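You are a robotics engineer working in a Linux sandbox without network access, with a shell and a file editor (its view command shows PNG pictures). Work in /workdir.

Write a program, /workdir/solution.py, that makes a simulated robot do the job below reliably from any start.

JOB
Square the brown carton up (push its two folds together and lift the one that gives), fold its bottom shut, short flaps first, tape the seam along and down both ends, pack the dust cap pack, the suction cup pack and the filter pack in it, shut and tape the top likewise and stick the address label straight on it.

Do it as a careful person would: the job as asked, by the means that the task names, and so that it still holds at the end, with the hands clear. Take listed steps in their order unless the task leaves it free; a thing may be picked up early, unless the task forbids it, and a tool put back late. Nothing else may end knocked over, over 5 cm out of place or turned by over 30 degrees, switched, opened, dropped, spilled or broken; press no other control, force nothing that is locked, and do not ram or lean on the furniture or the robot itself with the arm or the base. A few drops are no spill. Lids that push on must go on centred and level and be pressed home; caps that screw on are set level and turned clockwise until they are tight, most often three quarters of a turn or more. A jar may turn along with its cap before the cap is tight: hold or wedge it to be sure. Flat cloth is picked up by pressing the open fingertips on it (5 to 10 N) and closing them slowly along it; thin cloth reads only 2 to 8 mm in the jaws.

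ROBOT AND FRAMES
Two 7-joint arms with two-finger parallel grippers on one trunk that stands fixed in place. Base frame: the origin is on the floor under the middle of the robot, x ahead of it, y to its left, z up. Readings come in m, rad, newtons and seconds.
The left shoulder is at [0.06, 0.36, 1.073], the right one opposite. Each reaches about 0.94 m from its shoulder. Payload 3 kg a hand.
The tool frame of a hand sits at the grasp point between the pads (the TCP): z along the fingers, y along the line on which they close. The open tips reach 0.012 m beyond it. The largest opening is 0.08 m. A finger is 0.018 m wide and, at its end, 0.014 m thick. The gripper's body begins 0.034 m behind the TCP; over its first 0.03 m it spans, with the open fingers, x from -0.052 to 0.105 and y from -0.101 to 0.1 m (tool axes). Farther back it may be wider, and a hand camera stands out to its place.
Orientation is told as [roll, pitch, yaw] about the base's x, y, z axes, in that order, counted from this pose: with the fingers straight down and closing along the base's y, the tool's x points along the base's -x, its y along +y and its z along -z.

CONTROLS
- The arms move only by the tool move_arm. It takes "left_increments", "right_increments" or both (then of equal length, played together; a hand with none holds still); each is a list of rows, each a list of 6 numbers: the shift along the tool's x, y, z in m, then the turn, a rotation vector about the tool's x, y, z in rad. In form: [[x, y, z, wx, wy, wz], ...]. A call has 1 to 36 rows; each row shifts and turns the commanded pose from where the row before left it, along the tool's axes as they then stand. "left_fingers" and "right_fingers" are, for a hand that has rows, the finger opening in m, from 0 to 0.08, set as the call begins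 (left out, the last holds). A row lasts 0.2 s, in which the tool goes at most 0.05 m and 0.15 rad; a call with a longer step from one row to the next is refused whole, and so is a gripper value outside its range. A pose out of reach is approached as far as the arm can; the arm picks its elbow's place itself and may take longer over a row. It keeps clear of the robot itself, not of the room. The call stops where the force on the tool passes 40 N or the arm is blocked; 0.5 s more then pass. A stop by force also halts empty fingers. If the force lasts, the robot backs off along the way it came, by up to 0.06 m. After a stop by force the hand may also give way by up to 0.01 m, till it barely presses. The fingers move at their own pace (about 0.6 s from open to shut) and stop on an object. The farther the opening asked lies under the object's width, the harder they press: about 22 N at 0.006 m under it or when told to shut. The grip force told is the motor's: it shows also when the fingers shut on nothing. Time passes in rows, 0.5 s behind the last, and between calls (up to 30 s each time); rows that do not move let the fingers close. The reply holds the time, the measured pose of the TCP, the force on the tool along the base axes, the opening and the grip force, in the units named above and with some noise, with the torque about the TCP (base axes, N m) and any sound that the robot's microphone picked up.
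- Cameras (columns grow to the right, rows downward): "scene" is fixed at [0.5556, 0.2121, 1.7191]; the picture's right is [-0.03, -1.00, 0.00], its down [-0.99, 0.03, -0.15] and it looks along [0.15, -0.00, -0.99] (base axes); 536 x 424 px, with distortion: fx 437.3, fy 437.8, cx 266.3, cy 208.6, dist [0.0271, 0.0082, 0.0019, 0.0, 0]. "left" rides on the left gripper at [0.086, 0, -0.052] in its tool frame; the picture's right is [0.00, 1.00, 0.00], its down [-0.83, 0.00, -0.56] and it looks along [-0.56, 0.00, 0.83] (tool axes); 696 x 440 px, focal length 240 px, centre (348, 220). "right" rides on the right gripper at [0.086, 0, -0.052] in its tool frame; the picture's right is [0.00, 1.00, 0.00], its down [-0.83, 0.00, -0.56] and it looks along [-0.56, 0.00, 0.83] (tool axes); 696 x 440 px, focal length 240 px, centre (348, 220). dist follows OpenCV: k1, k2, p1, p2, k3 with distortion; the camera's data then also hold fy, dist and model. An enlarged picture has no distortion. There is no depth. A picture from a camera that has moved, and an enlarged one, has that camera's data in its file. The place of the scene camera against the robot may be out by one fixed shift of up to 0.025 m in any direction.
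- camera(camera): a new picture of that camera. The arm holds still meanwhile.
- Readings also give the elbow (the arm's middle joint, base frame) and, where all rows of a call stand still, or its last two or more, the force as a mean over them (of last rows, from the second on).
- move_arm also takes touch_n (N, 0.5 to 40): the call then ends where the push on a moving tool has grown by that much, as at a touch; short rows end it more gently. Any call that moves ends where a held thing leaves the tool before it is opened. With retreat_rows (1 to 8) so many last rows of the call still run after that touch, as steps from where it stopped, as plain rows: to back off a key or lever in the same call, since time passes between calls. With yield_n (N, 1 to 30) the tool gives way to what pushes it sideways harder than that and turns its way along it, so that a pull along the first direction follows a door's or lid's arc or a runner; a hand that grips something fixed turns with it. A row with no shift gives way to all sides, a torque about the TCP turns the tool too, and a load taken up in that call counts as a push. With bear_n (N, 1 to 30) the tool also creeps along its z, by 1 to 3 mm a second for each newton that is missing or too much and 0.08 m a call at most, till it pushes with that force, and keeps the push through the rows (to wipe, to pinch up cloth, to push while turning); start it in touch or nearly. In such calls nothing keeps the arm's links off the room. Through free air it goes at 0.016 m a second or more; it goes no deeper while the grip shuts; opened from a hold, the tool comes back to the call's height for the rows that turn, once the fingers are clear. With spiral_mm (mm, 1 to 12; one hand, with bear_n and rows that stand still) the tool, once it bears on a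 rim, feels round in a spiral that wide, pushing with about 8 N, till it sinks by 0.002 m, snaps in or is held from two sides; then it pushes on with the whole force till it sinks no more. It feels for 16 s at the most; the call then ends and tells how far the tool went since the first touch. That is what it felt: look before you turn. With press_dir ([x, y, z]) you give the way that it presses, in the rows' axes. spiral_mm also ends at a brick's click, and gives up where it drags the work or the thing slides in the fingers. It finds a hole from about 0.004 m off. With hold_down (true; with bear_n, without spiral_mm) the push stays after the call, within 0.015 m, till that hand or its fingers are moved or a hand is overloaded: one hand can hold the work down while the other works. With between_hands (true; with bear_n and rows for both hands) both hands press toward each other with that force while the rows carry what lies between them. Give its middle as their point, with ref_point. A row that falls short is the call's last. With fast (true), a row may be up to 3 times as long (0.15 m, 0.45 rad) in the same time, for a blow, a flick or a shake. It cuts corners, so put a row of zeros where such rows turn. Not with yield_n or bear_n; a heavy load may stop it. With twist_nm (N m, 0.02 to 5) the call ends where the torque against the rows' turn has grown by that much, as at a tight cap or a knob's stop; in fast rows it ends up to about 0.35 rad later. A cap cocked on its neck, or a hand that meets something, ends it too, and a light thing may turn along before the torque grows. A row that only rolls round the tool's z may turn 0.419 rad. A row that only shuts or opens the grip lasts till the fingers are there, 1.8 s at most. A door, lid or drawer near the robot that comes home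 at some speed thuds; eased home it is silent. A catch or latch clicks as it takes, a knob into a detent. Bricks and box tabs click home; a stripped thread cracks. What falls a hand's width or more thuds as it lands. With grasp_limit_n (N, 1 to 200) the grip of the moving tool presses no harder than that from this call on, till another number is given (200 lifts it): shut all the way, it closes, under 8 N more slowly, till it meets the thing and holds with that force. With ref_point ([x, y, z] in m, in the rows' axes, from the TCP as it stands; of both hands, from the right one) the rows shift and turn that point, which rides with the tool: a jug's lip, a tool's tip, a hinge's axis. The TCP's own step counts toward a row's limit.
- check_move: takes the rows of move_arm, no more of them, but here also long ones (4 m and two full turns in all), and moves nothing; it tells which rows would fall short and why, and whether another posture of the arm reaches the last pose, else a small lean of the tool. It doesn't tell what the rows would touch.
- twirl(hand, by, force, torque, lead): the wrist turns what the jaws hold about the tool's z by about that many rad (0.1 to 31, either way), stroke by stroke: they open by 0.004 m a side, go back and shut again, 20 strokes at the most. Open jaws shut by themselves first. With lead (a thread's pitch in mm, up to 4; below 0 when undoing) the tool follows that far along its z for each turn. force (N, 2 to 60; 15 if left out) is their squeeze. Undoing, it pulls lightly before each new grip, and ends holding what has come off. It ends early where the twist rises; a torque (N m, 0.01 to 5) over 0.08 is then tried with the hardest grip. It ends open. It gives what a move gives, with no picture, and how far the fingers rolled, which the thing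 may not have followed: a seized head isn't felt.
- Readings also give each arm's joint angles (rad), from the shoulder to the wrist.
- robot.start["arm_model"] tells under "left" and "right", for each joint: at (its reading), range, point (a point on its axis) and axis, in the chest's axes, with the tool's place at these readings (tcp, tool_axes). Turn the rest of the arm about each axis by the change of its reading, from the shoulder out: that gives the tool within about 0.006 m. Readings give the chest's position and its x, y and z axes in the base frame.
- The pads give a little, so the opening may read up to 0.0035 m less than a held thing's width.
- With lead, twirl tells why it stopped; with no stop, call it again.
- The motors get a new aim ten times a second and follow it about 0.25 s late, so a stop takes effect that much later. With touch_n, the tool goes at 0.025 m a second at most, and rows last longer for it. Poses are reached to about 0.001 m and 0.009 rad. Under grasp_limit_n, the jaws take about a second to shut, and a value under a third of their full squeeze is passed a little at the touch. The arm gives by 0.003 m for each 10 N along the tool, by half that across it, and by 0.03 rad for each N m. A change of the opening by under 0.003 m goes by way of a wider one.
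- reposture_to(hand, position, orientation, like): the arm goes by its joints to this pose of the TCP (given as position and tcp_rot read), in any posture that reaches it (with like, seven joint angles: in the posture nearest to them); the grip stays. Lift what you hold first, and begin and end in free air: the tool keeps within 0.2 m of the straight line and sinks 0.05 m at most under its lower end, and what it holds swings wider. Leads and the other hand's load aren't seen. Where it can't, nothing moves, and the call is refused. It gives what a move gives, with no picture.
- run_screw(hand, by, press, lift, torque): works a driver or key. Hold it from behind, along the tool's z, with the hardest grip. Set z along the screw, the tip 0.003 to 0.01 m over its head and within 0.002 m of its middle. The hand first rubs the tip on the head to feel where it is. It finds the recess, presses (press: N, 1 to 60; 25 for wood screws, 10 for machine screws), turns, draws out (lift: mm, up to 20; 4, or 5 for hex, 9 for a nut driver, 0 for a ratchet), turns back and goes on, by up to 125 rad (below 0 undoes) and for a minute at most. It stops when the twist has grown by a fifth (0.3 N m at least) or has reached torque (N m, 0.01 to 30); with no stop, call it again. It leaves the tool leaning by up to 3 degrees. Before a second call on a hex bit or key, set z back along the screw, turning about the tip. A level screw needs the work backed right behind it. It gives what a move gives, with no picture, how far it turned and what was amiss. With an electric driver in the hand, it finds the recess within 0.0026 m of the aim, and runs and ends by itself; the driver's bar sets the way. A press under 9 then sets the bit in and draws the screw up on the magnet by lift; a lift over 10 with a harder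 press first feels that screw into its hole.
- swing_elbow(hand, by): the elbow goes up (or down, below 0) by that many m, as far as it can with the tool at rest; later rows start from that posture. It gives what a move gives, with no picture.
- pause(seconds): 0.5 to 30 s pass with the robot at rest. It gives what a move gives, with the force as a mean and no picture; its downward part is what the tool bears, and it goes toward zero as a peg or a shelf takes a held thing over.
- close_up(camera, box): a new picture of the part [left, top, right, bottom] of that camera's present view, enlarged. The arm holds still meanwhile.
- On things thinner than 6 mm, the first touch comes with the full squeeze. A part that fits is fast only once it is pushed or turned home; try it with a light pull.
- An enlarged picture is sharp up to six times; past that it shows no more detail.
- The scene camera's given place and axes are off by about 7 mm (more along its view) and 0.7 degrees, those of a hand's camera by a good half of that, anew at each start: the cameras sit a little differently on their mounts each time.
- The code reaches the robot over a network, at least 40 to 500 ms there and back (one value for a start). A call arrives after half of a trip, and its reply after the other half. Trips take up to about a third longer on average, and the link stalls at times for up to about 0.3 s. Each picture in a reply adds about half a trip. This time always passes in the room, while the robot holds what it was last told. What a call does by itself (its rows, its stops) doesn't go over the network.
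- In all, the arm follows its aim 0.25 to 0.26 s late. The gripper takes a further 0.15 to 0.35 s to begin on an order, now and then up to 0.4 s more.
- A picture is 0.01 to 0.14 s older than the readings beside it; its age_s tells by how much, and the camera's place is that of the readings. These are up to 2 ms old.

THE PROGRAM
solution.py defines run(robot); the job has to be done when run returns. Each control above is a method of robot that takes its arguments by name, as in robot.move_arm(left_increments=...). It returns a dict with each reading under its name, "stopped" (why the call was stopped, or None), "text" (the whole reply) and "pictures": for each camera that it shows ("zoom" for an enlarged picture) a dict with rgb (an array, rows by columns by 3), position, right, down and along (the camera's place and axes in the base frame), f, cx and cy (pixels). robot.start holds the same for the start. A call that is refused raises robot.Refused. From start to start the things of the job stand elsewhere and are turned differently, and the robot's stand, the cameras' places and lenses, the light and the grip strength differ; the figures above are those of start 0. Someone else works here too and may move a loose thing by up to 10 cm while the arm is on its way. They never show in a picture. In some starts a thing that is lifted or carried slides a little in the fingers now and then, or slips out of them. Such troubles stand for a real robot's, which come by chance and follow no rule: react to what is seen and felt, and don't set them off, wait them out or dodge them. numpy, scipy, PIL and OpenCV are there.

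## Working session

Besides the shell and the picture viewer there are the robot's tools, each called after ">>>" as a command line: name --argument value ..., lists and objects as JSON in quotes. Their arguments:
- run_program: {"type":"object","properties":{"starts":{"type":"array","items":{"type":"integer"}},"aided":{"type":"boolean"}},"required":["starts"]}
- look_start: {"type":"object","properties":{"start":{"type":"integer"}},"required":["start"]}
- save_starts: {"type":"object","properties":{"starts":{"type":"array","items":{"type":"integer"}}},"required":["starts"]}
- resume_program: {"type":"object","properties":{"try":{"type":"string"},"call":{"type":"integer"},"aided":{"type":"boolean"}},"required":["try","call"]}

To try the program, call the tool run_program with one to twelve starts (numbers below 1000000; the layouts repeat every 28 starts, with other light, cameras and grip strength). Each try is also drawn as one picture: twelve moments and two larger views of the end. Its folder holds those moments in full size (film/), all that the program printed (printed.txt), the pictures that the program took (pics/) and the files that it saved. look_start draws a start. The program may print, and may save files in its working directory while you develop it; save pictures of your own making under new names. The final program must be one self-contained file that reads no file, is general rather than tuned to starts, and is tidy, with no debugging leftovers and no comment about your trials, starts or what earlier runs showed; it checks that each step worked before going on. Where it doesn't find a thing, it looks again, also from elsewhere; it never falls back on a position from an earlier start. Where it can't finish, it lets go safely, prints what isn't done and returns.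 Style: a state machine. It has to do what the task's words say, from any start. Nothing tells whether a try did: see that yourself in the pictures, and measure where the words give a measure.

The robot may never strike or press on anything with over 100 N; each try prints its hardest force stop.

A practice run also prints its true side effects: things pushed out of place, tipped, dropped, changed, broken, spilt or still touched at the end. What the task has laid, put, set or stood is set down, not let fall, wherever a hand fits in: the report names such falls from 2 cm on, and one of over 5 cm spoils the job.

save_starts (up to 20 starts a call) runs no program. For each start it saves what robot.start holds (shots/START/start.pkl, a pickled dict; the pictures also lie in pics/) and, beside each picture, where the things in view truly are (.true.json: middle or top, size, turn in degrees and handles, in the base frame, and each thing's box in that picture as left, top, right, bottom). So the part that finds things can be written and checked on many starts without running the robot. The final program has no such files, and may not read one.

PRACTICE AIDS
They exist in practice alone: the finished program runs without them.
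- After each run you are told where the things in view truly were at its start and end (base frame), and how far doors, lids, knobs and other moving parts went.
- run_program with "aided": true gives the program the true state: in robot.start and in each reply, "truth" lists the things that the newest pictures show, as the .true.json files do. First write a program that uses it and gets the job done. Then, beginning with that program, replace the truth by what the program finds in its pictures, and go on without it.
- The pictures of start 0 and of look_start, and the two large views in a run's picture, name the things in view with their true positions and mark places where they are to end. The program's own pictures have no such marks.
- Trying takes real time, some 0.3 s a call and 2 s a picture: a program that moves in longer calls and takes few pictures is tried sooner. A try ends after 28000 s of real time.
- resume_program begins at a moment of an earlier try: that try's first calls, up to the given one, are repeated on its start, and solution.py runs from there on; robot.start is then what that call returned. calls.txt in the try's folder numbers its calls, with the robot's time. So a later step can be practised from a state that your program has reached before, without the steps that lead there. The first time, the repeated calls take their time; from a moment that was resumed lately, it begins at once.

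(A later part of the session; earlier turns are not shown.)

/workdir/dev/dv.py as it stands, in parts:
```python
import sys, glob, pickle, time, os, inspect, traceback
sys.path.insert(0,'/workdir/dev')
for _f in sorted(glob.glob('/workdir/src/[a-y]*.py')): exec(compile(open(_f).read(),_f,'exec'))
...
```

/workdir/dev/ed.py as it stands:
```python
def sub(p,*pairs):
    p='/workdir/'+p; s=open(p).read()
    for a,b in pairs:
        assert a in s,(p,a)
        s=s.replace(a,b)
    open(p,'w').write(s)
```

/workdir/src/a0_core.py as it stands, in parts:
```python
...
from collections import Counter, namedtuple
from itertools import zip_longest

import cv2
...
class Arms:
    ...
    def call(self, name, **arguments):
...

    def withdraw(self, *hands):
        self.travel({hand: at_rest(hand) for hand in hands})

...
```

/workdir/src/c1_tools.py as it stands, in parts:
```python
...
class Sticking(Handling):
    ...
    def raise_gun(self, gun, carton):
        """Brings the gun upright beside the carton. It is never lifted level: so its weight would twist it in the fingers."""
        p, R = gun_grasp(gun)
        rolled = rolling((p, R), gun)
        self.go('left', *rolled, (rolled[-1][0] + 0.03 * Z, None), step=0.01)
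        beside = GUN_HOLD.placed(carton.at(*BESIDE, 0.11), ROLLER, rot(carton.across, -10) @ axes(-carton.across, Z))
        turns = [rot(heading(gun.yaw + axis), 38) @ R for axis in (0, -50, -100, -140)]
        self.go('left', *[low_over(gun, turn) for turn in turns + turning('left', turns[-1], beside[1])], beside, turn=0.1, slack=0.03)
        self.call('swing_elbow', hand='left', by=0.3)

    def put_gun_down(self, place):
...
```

```bash
cd /workdir; cat src/b4_sight.py src/c0_moves.py
```

```text
# ---------------------------------------------------------------- looking

# Places (x, y, z, yaw) from which the hands see the whole table.
OVERVIEWS = ({'left': (0.6, 0.47, 1.08, 0), 'right': (0.6, 0.03, 1.08, 0)},
             {'left': (0.72, 0.33, 1.08, -80), 'right': (0.66, -0.16, 1.08, 60)},
             {'left': (0.62, 0.68, 1.1, -20), 'right': (0.66, 0.05, 1.1, 165)})
NEAR = (0.11, 0.11, 30)
FINGER = ((-0.002, 0.014), (0.017, 0.014), (-0.002, -0.008), (0.04, -0.034), (0.01, -0.034))


def side_axes(hand, across, toward, slant):
    """A hand at its side of the carton, pointing along `toward` and inward, its camera outside."""
    outward = SIDE[hand] * across
    return axes(toward * sin(slant) - outward * cos(slant), outward)


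def apart(one, other):
    return np.linalg.norm((one.middle - other.middle)[:2])


class Sight(Arms):

    def __init__(self, robot):
        super().__init__(robot)
        self.mount = {hand: np.zeros(4) for hand in HANDS}
        self.wood = {hand: np.zeros(3, np.float32) for hand in HANDS}
        self.table = None

    def view(self, hand, hide_fingers=True):
        """A new picture from that hand, with colours told against the table's and the hands left out."""
        picture = self.call('camera', camera=hand)['pictures'][hand]
        p, R = self.pose(hand)
        view = View(picture['rgb'], vec(*picture['position']) + R @ self.mount[hand][:3],
                    np.column_stack([picture[key] for key in ('right', 'down', 'along')]) @ rot(Z, self.mount[hand][3]),
                    picture['f'], vec(picture['cx'], picture['cy']))
        view.colour -= self.wood[hand]
        for side in (-1, 1) if hide_fingers else ():
            view.hide(p + np.array([(x, side * (self.gap(hand) / 2 + y), z) for x in (-0.013, 0.013) for y, z in FINGER]) @ R.T)
        other = HANDS[hand == 'left']
        for part in np.split(hand_points(self.pose(other), self.gap(other)), [len(BODY)]):
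            view.hide(part)
        return view

    def overview(self, places, hands=HANDS):
        self.travel({hand: (vec(*places[hand][:3]), down(places[hand][3])) for hand in hands}, fingers=0.08)
        return [self.view(hand) for hand in hands]

    def calibrate(self, hand):
        """Measures how that hand's camera sits on it."""
        self.mount[hand] = np.zeros(4)
        for places in OVERVIEWS:
            self.travel({hand: (vec(*places[hand][:3]), down(places[hand][3]))}, fingers=0.08)
            error = mount_error(self.view(hand, False), self.pose(hand))
            if error is not None:
                self.mount[hand] = error
                return
        raise Trouble(f'the {hand} camera does not show its fingers')

    def search(self, what, fit, least, hands=HANDS, seen=()):
        """Tries the views at hand, then looks over the table from one side after another, until the fit is good."""
        fits = []
        for places in (None,) * bool(seen) + OVERVIEWS:
            fits.append(fit(self.overview(places, hands) if places else seen))
            if fits[-1][1] > least:
                break
        found, contrast = max(fits, key=lambda result: result[1])
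        require(contrast > 0.7 * least, f'the {what} is not to be seen')
        return found

    def track(self, what, guess, look, fit, least, hands=HANDS):
        """Looks at a thing from near; follows it if it has been moved, and searches for it if it is gone.

        A faint fit will do where it confirms what was seen before."""
        for _ in range(4):
            found, contrast = fit(look(guess), guess, NEAR)
            confirmed = apart(found, guess) < 0.012 and abs(found.yaw - guess.yaw) < 5
            if contrast < least * (0.6 if confirmed else 1):
                found = self.search(what, lambda views: fit(views, guess, (0.17, 0.22, 50)), 0.7 * least, hands)
            elif apart(found, guess) < 0.04 and abs(found.yaw - guess.yaw) < 15:
                return found
            guess = found
        raise Trouble(f'the {what} is not to be seen clearly')

    def find_table(self, views):
        def fit(views):
            return locate(views, TABLE_EDGES, (0.55, -0.18, 0), (0.15, 0.15, 0), (0.01, 0.01, 1), 0.003)

        near, right, _ = self.search('table', fit, 0.12, seen=views)
        self.table = Table(near, right, right + TABLE_LENGTH)
        points = grid((near + 0.18, right + 0.5, TABLE), (0.15, 0.45, 0), (0.01, 0.01, 1))
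        for hand, view in zip(HANDS, views):
            pixels = view.pixels(points)
            wood = np.median(sample(view.colour, pixels)[sample(view.open, pixels) > 0.99], axis=0) * np.float32([0, 1, 1])
            self.wood[hand] += wood
            view.colour -= wood

    def find_flat(self, guess):
        def look(flat):
            self.travel({'left': (level(flat.middle - 0.1 * X, 1.02), down())}, fingers=0.08)
            return [self.view('left')]

        return self.track('flat carton', guess, look, flat_in, 0.2)

    def look_at(self, carton, hands=HANDS):
        self.travel({hand: (level(carton.hull.at(0, SIDE[hand] * 0.12), TABLE + carton.size[2] + 0.16),
                            side_axes(hand, carton.across, -Z, 90)) for hand in hands}, fingers=0.08)
        return [self.view(hand) for hand in hands]

    def find_carton(self, guess, hands=HANDS, stances=()):
        """The carton, in the stance of the guess or in whichever of these fits best."""
        def fit(views, near, spans):
            fits = [carton_in(views, near.as_in(stance), spans) for stance in stances or [guess.stance]]
            return max(fits, key=lambda found: found[1])

        return self.track('carton', guess, lambda carton: self.look_at(carton, hands), fit, 0.17, hands)

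    def missing_tape(self, carton):
        """The name of a face on which the tape does not show all along, if there is one."""
        top = carton.at(up=LONG_CREASE + CARD / 2)
        views = self.look_at(carton)
        if not all(tape_shows(views, top + along * carton.along, carton.across) for along in np.linspace(-0.1, 0.1, 9)):
            return 'seam'
        self.withdraw('right')
        for name, way in (('near end', -1), ('far end', 1)):
            self.travel({'left': (level(carton.at(way * 0.13), top[2] + 0.06), down(carton.yaw - 90 - way * 90))})
            views = [self.view('left')]
            if not all(tape_shows(views, top + way * (LONG + CARD) / 2 * carton.along - depth * Z, carton.across) for depth in (0.015, 0.035)):
                return name
        return None


# ---------------------------------------------------------------- handling the carton

ASKEW = 25
COVERED = 46  # From this angle on, a long flap presses risen short flaps down instead of jamming on them.

TIP = vec(0, 0, 0.012)
UPPER_EDGE, LOWER_EDGE = vec(-0.009, 0, 0.012), vec(0.009, 0, 0.012)
INNER_EDGE = vec(0, 0.04, 0.0115)
ROLLER = vec(-0.1786, -0.032, 0.004)
GUN_HOLD = Hold(turn=-12)

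# Joint angles in which the arms leave each other room while the left one tapes and the right one holds the seam.
POSTURE = {'left': (-0.2, 0.8, 0.7, 1.4, -0.5, 0.9, -0.4), 'right': (0.35, 0.9, 0.3, 1.0, 0.65, 1.0, -1.52)}
WRIST_TURNED_OVER = (-0.2, 0.6, 0.6, 1.7, -2.55, 0.3, 0.6)


def sliding_way(first, last, fixtures, packs):
    """Places on a way from the first to the last, bowed so that it keeps clear of other things."""
    def way(bow):
        return [Block(first.middle + s * (last.middle - first.middle) + sin(180 * s) * bow,
                      first.yaw + s * (last.yaw - first.yaw), first.size) for s in np.linspace(0, 1, 9)]

    def room(way, block):
        return np.clip(min(block.gap_to(place) for place in way[1:-1]), -0.01, 0.01)

    ways = [way(0 * X)] + [way(size * heading(angle)) for size in (0.015, 0.03) for angle in range(90, 271, 45)]
    return max(ways, key=lambda way: sum(5 * room(way, block) for block in fixtures) + sum(room(way, pack) for pack in packs))


def gun_grasp(gun, up=0.0, hold=GUN_HOLD, along=-0.037):
    return hold.placed(gun.handle(along, up), np.zeros(3), down(wrap(gun.yaw, -25, 180)))


def label_grasp(label, back=0.0, up=0.0):
    R = axes(label.along * cos(30) - Z * sin(30), -label.across)
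    return placed(level(label.at(-0.015 - back), TABLE + LABEL[2] + 0.002 + up), vec(0, 0, 0.031), R)


def on_long_flap(hand, carton, angle, reach=0.055, gap=0.0, slant=43):
    """A fingertip on the outside of that hand's long flap, folded in by the angle, this far from its crease."""
    outward = SIDE[hand] * carton.across
    flap, normal = Z * cos(angle) - outward * sin(angle), outward * cos(angle) + Z * sin(angle)
    R = side_axes(hand, rot(Z, -ASKEW if hand == 'right' else 0) @ carton.across, -Z, slant)
    gap += CARD / 2 + (0.009 * abs(normal @ R[:, 0]) if reach < FLAP else 0)
    point = carton.at(0.038, SIDE[hand] * SHORT / 2, LONG_CREASE) + reach * flap + gap * normal
    return placed(point, TIP + vec(0, -0.014 * np.sign(R[:, 1] @ carton.along), 0), R)


def folding_right_flap(carton, first, last):
    """The right hand's way between these angles of its long flap. Halfway it leans well back, to leave the left hand room."""
    marks = (29, COVERED, 62)
    return [on_long_flap('right', carton, a, np.interp(a, marks, (FLAP, 0.068, 0.06)), 0, np.interp(a, marks, (50, 35, 43)))
            for a in sweep(first, last, 3)]


def spoke(flat, angle):
    """The direction from the flat carton's lower crease to its left fold, once that is lifted by the angle."""
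    return Z * sin(angle) - flat.along * cos(angle)


def both(pose_of, values):
    """The ways of both hands through pose_of(hand, value)."""
    return {hand: [pose_of(hand, value) for value in values] for hand in HANDS}


def sweep(first, last, step):
    return np.linspace(first, last, max(1, math.ceil(abs(last - first) / step)) + 1)[1:]


class Handling(Sight):

    def over_table(self, hand, p, R, height):
        """The pose at this height and well in from the table's edge: things are not carried over the floor."""
        return within_reach(hand, vec(max(p[0], self.table.near + 0.14), p[1], height), R)

    def drag(self, way):
        """Slides the flat carton through these places under the left hand's fingertips."""
        def pose(flat, up):
            creep = np.clip(0.8 * (flat.yaw - way[0].yaw), -20, 20)
            return placed(flat.at(0.025, 0, 0.0045 + up), TIP, down(flat.yaw + 90 + creep))

        self.go('left', pose(way[0], 0.1), pose(way[0], 0.015), fingers=0.08)
        self.shift('left', -0.025 * Z, step=0.002, touch_n=3)
        self.shift('left', 0 * Z, hold=5, bear_n=8, press=-Z)
        up = self.pose('left')[0][2] - pose(way[0], 0)[0][2]
        self.go('left', *[pose(flat, up) for flat in way[1:]], step=0.007, turn=0.03, bear_n=8, press=-Z)
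        self.shift('left', 0.03 * Z, step=0.01)

    def lifter(self, flat, point, tilt):
        """The left hand with the inside of its left fingertip at this point of the carton's left fold."""
        return placed(point, INNER_EDGE, rot(flat.across, -tilt) @ down(flat.yaw + 90))

    def push_open(self, flat):
        """Pushes the folds together and lifts the left one, until its long wall stands nearly upright."""
        def stop(out, up):
            return level(flat.at(FLAT[0] / 2 + out), TABLE + up), rot(flat.across, 48) @ down(flat.yaw)

        def lifter(up):
            return self.lifter(flat, level(flat.at(-FLAT[0] / 2 - 0.012), TABLE + up), 10)

        def lift(first, last):
            start = self.point('left', INNER_EDGE) - LONG * spoke(flat, first)
            push = self.force('left') @ spoke(flat, first)
            require(first < 20 or push > 1, 'the fold slipped off the finger')
            inward = np.clip(0.0006 * (np.interp(last, [16, 28, 80], [20, 9, 7]) - push), -0.004, 0.004)
            self.go('left', *[self.lifter(flat, start + (LONG - inward * (a - first) / (last - first)) * spoke(flat, a),
                                          np.interp(a, [0, 30, 50, 75], [10, 20, 20, 6]))
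                              for a in sweep(first, last, min(2, (last - first) / 3))])

        self.move({'left': [lifter(0.1), lifter(0.012)], 'right': [stop(0.025, 0.15), stop(0.025, 0.025)]},
                  fingers={'left': 0.08, 'right': 0.04})
        for hand, up in (('left', 0.001), ('right', 0.003)):
            self.shift(hand, -0.018 * Z, step=0.001, touch_n=2)
            self.shift(hand, up * Z)
        self.shift_both(lambda h: (0.026 if h == 'left' else -0.011) * flat.along, step=0.003)
        angles = (0, 1, 3, 6, 9, 12, 15, 19, 24, 30, 38, 46, 54, 62, 69, 75)
        for first, last in zip(angles, angles[1:]):
            try:
                lift(first, last)
            except Trouble:
                self.shift('left', 0 * Z, hold=4, bear_n=6, press=-spoke(flat, last))
                lift(min(last - 1, math.degrees(math.asin((self.point('left', INNER_EDGE)[2] - TABLE - 0.006) / LONG))), last)
        self.shift('left', 0 * Z, hold=5, bear_n=8, press=-spoke(flat, 85))
        self.go('right', *[(self.pose('right')[0] + out * flat.along + up * Z, None) for out, up in ((0.025, 0.005), (0.1, 0.12))])

    def bend_walls(self, flat, farthest):
        """Bends the opened carton well past square and keeps it there, so that it springs back to square.

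        The left fingertip rides on the upper left edge; the right hand props the upper right one."""
        def arc(first, last, share=1.0):
            start = self.point('left', INNER_EDGE)
            return [start + LONG * (spoke(flat, a) - spoke(flat, first)) * vec(share, share, 1) for a in sweep(first, last, 1.5)]

        def lifter(points):
            return [self.lifter(flat, point, 6) for point in points]

        def prop(point):
            return placed(point + (SHORT + 0.003) * flat.along, vec(-0.009, 0, 0), side_axes('right', -flat.along, -Z, 42))

        def bear(first, last, newtons):
            self.go('left', *lifter(arc(first, last)), hold=3, bear_n=newtons, press=-spoke(flat, (first + last) / 2))

        def angle():
            return 90 + math.degrees(math.acos(min(1, (self.point('left', INNER_EDGE)[2] - TABLE - 0.002) / LONG)))

        self.go('right', (level(flat.at(0.42), 1.0), side_axes('right', -flat.along, -Z, 60)))
        for first in (82, 92, 102):
            bear(first, first + 10, 6)
        way = arc(angle(), farthest, 0.8)
        self.go('right', prop(way[-1] + 0.04 * flat.along), prop(way[-1]), step=0.02)
        self.go('left', *lifter(way))
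        self.call('pause', seconds=30)
        way = arc(angle(), 122)
        self.move({'left': lifter(way), 'right': [prop(point) for point in way]})
        bear(angle(), 110, 4)
        bear(angle(), 91, 4)
        self.shift('left', 0.012 * Z, step=0.001)
        self.shift('left', 0.08 * Z)

    def carry(self, carton, goal, tip, grip=(0.0, 0.0)):
        """Squeezes the long walls between both hands and sets the carton down at the goal.

        On the way it is tipped away from the robot by `tip` degrees. `grip` is where it is held: along, up."""
        lean = -55 if tip else -10

        def grasp(hand, spread, lean=lean, rise=0.0):
            toward = -Z * cos(lean) - carton.along * sin(lean)
            point = carton.at(grip[0], SIDE[hand] * (SHORT / 2 + CARD / 2 + spread), grip[1] + rise)
            return placed(point, UPPER_EDGE, side_axes(hand, carton.across, toward, 42))

        self.move({h: [grasp(h, 0.06, lean / 2, 0.14), grasp(h, 0.035, rise=0.04), grasp(h, 0.018)] for h in HANDS}, fingers=0.04)
        self.move(both(grasp, [0.003]), step=0.003)
        squeeze = dict(bear_n=7, between_hands=True)
        self.shift_both(lambda h: 0 * Z, hold=10, **squeeze)
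        held = {hand: self.pose(hand) for hand in HANDS}
        width = (self.point('left', UPPER_EDGE) - self.point('right', UPPER_EDGE)) @ carton.across
        require(abs(width - SHORT) < 0.02, 'the carton is not between the hands')

        def carried(hand, state):
            middle, yaw, angle = state
            turn = rot(Z, yaw - carton.yaw) @ rot(carton.across, angle)
            return middle + turn @ (held[hand][0] - carton.middle), turn @ held[hand][1]

        high = TABLE + 0.18 if tip else carton.middle[2] + 0.015
        way = [(level(carton.middle, high), carton.yaw, 0)]
        way += [(level(carton.middle + s * (goal.middle - carton.middle), high),
                 carton.yaw + s * (goal.yaw - carton.yaw), tip * s) for s in sweep(0, 1, 1 / 15)]
        self.move(both(carried, way + [(goal.at(up=0.008), goal.yaw, tip)]), step=0.015, **squeeze)
        for up in (0.003, 0.001, -0.001, -0.003, -0.005, -0.007):
            self.move(both(carried, [(goal.at(up=up), goal.yaw, tip)]), step=0.001, hold=3, **squeeze)
            if self.force('left')[2] + self.force('right')[2] > 2:
                break
        self.shift_both(lambda h: SIDE[h] * 0.012 * goal.across, step=0.003)
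        self.shift_both(lambda h: SIDE[h] * 0.03 * goal.across + 0.09 * Z)

    def fold_short_flaps(self, carton):
        """Each hand bends one short flap in well past level, so that it springs back less."""
        def pose(hand, angle, reach=0.04, gap=0.0):
            outward, lean = SIDE[hand] * carton.along, np.interp(angle, [20, 90], [0, 15])
            R = axes(-Z * cos(lean) - outward * sin(lean), SIDE[hand] * carton.across)
            flap, normal = Z * cos(angle) - outward * sin(angle), outward * cos(angle) + Z * sin(angle)
            gap += CARD / 2 + 0.007 * abs(sin(angle - 90 + lean))
            point = carton.at(SIDE[hand] * LONG / 2, 0, SHORT_CREASE) + reach * flap + gap * normal
            return placed(point, vec(0, -0.047 * np.sign(R[:, 1] @ outward), 0.012), R)

        self.move({h: [(level(self.pose(h)[0], carton.middle[2] + 0.19), None), pose(h, 0, 0.14, 0.014), pose(h, 0, 0.045, 0.014)]
                   for h in HANDS}, fingers=0.08)
        self.move(both(pose, sweep(-5, 124, 5)))
        self.call('pause', seconds=6)
        self.move(both(pose, sweep(124, 55, 8)))
        self.shift_both(lambda h: 0.09 * Z)

    def take_seam_posture(self, carton):
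        """Brings the right hand above its long flap, in the posture that leaves the left arm room."""
        above = within_reach('right', *on_long_flap('right', carton, 0, 0.15, 0.025))
        rising = within_reach('right', level(self.pose('right')[0], above[0][2]), self.pose('right')[1])
        self.move({'left': [(carton.at(0.03, 0.2, 0.19), None)], 'right': [(None, None), rising, above]},
                  fingers={'left': 0.08, 'right': 0.002}, slack=0.03)
        self.reposture('right', above, POSTURE['right'])

    def cover_short_flaps(self, carton):
        """The left hand keeps the short flaps down until the right long flap covers them.

        That flap is first led by its edge, pressing down, so that the light carton does not slide."""
        def on_edge(angle, gap=0.0):
            return on_long_flap('right', carton, angle, FLAP, gap, 50)

        def holding(up):
            return placed(carton.at(0, 0.052, SHORT_CREASE + CARD / 2 + up), UPPER_EDGE, side_axes('left', carton.across, -Z, 102))

        self.take_seam_posture(carton)
        self.go('right', within_reach('right', *on_long_flap('right', carton, 0, 0.11, 0.025)), on_edge(0, 0.02))
        self.go('left', holding(0.13), holding(0.045), fingers=0.08)
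        self.go('left', holding(-0.002), step=0.004)
        self.go('right', on_edge(0, -0.005), step=0.003)
        self.shift('right', 0 * Z, hold=5, bear_n=10, press=-Z)
        angle = 3
        while angle < 29 and (offset := self.pose('right')[0] - on_edge(angle)[0])[2] > -0.006:
            first, angle = angle, angle + 13
            self.go('right', *[(on_edge(a)[0] + offset, None) for a in sweep(first, angle, 2)],
                    bear_n=10, press=-Z * cos(angle) - carton.across * sin(angle))
        self.go('right', *folding_right_flap(carton, angle, COVERED))
        self.go('left', holding(0.125), step=0.015)

    def shut_right_flap(self, carton, left_angle):
        """The left hand waits behind its own flap, which stands at that angle, while the right one folds on."""
        self.go('left', on_long_flap('left', carton, left_angle, 0.115, 0.035), on_long_flap('left', carton, left_angle, gap=0.015),
                fingers=0.03)
        require(not self.go('right', *folding_right_flap(carton, COVERED, 84), touch_n=20), 'the long flap is jammed')
        self.go('right', *folding_right_flap(carton, 84, 90))
        self.shift('right', 0 * Z, hold=6, bear_n=12, press=-Z, hold_down=True)

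    def shut_left_flap(self, carton, left_angle):
        """The right hand ends on the seam and keeps both flaps shut."""
        self.go('left', *[on_long_flap('left', carton, a) for a in sweep(left_angle - 5, 92, 4)], hold=2)
        self.shift('left', 0 * Z, hold=6, bear_n=15, press=-Z, hold_down=True)
        to_seam = (carton.middle - self.point('right', LOWER_EDGE)) @ carton.across
        self.shift('right', to_seam * carton.across, step=0.003, hold=2, bear_n=5, press=-Z, fingers=0.05)
        self.shift('right', 0 * Z, hold=8, bear_n=13, press=-Z, hold_down=True)
        self.shift('left', 0.02 * Z, step=0.004)
        self.shift('left', 0.1 * Z + 0.12 * carton.across)

    def open_left_flap(self, carton):
        """Bends the left long flap outward to make room for a hand; the right hand steadies the carton."""
        def hook(angle, reach=0.055, gap=0.0):
            flap, normal = Z * cos(angle) + carton.across * sin(angle), Z * sin(angle) - carton.across * cos(angle)
            point = carton.at(-0.02, SHORT / 2, LONG_CREASE) + reach * flap + (CARD / 2 + gap) * normal
            return placed(point, LOWER_EDGE, side_axes('left', carton.across, -Z, 70))

        def pinch(up):
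            return carton.at(-0.03, -SHORT / 2, LONG_CREASE + FLAP + up), down(carton.yaw)

        self.move({'left': [hook(0, 0.13, 0.018), hook(0, 0.055, 0.018)], 'right': [pinch(0.05), pinch(-0.012)]}, fingers=0.03)
        self.grip('right', 0.0)
        self.shift('right', 0 * Z, hold=5, bear_n=6, press=-Z, hold_down=True)
        self.go('left', *[hook(a) for a in sweep(-10, 85, 5)])
        self.call('pause', seconds=5)
        self.go('left', *[hook(a) for a in sweep(85, 35, 10)], hook(35, 0.1, 0.04))
        self.grip('right', 0.03, 3)
        self.shift_both(lambda h: 0.08 * Z + (h == 'left') * 0.12 * carton.across)

    def lower_into(self, carton, along, roll, height):
        """Sets the held pack down in the carton, with the hand rolled toward the far end and its camera over the open flap."""
        R = rot(carton.across, -roll) @ rot(carton.along, 10) @ axes(-Z, carton.across)
        end = level(carton.at(along, 0.001 + 0.004 * roll / 35), height)
        lead = 0.01 * roll / 35 * carton.along
        way = [(level(end + lead, 0.97), R), (level(end + lead, 0.85), R), (level(end, 0.835), R)]
        self.go('left', self.over_table('left', *self.pose('left'), 1.0), (level(end, 1.02), R))
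        self.go('left', way[0])
        self.go('left', *way[1:], step=0.008)
        self.go('left', (end, R), step=0.002, touch_n=3)
        self.grip('left', self.gap('left') + 0.01, 4)
        self.go('left', *way[::-1], step=0.015)
```

```bash
cd /workdir; python3 - <<'E'
import sys; sys.path.insert(0,'/workdir/dev')
from ed import sub
sub('src/c1_tools.py',("        self.call('swing_elbow', hand='left', by=0.3)\n","        self.raise_elbow('left')\n"))
sub('src/a0_core.py',('''    def withdraw(self, *hands):''','''    def raise_elbow(self, hand):
        """Swings the elbow up as far as it goes."""
        for _ in range(2):
            with suppress(Trouble):
                self.call('swing_elbow', hand=hand, by=0.3)

    def withdraw(self, *hands):'''),("from itertools import zip_longest\n","from contextlib import suppress\nfrom itertools import zip_longest\n"))
E
head -12 src/a0_core.py; cd /tmp; python3 /workdir/dev/dry.py 2 2>&1 | tail -5; cd /workdir; dev/build.sh; cp -r src dev/src_094
```

```text
import copy
import math
import re
from collections import Counter, namedtuple
from contextlib import suppress
from itertools import zip_longest

import cv2
import numpy as np
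from scipy.stats import theilslopes
from scipy.spatial.transform import Rotation

2; calls; 381; square_carton/r clear 0.012
{'square_carton': (np.float64(0.023), 54), 'fold_short': (np.float64(0.019), 90), 'fold_left': (np.float64(0.005), 97), 'make_room': (np.float64(0.005), 198), 'stick_label': (np.float64(0.022), 363)}
1967 /workdir/solution.py
```

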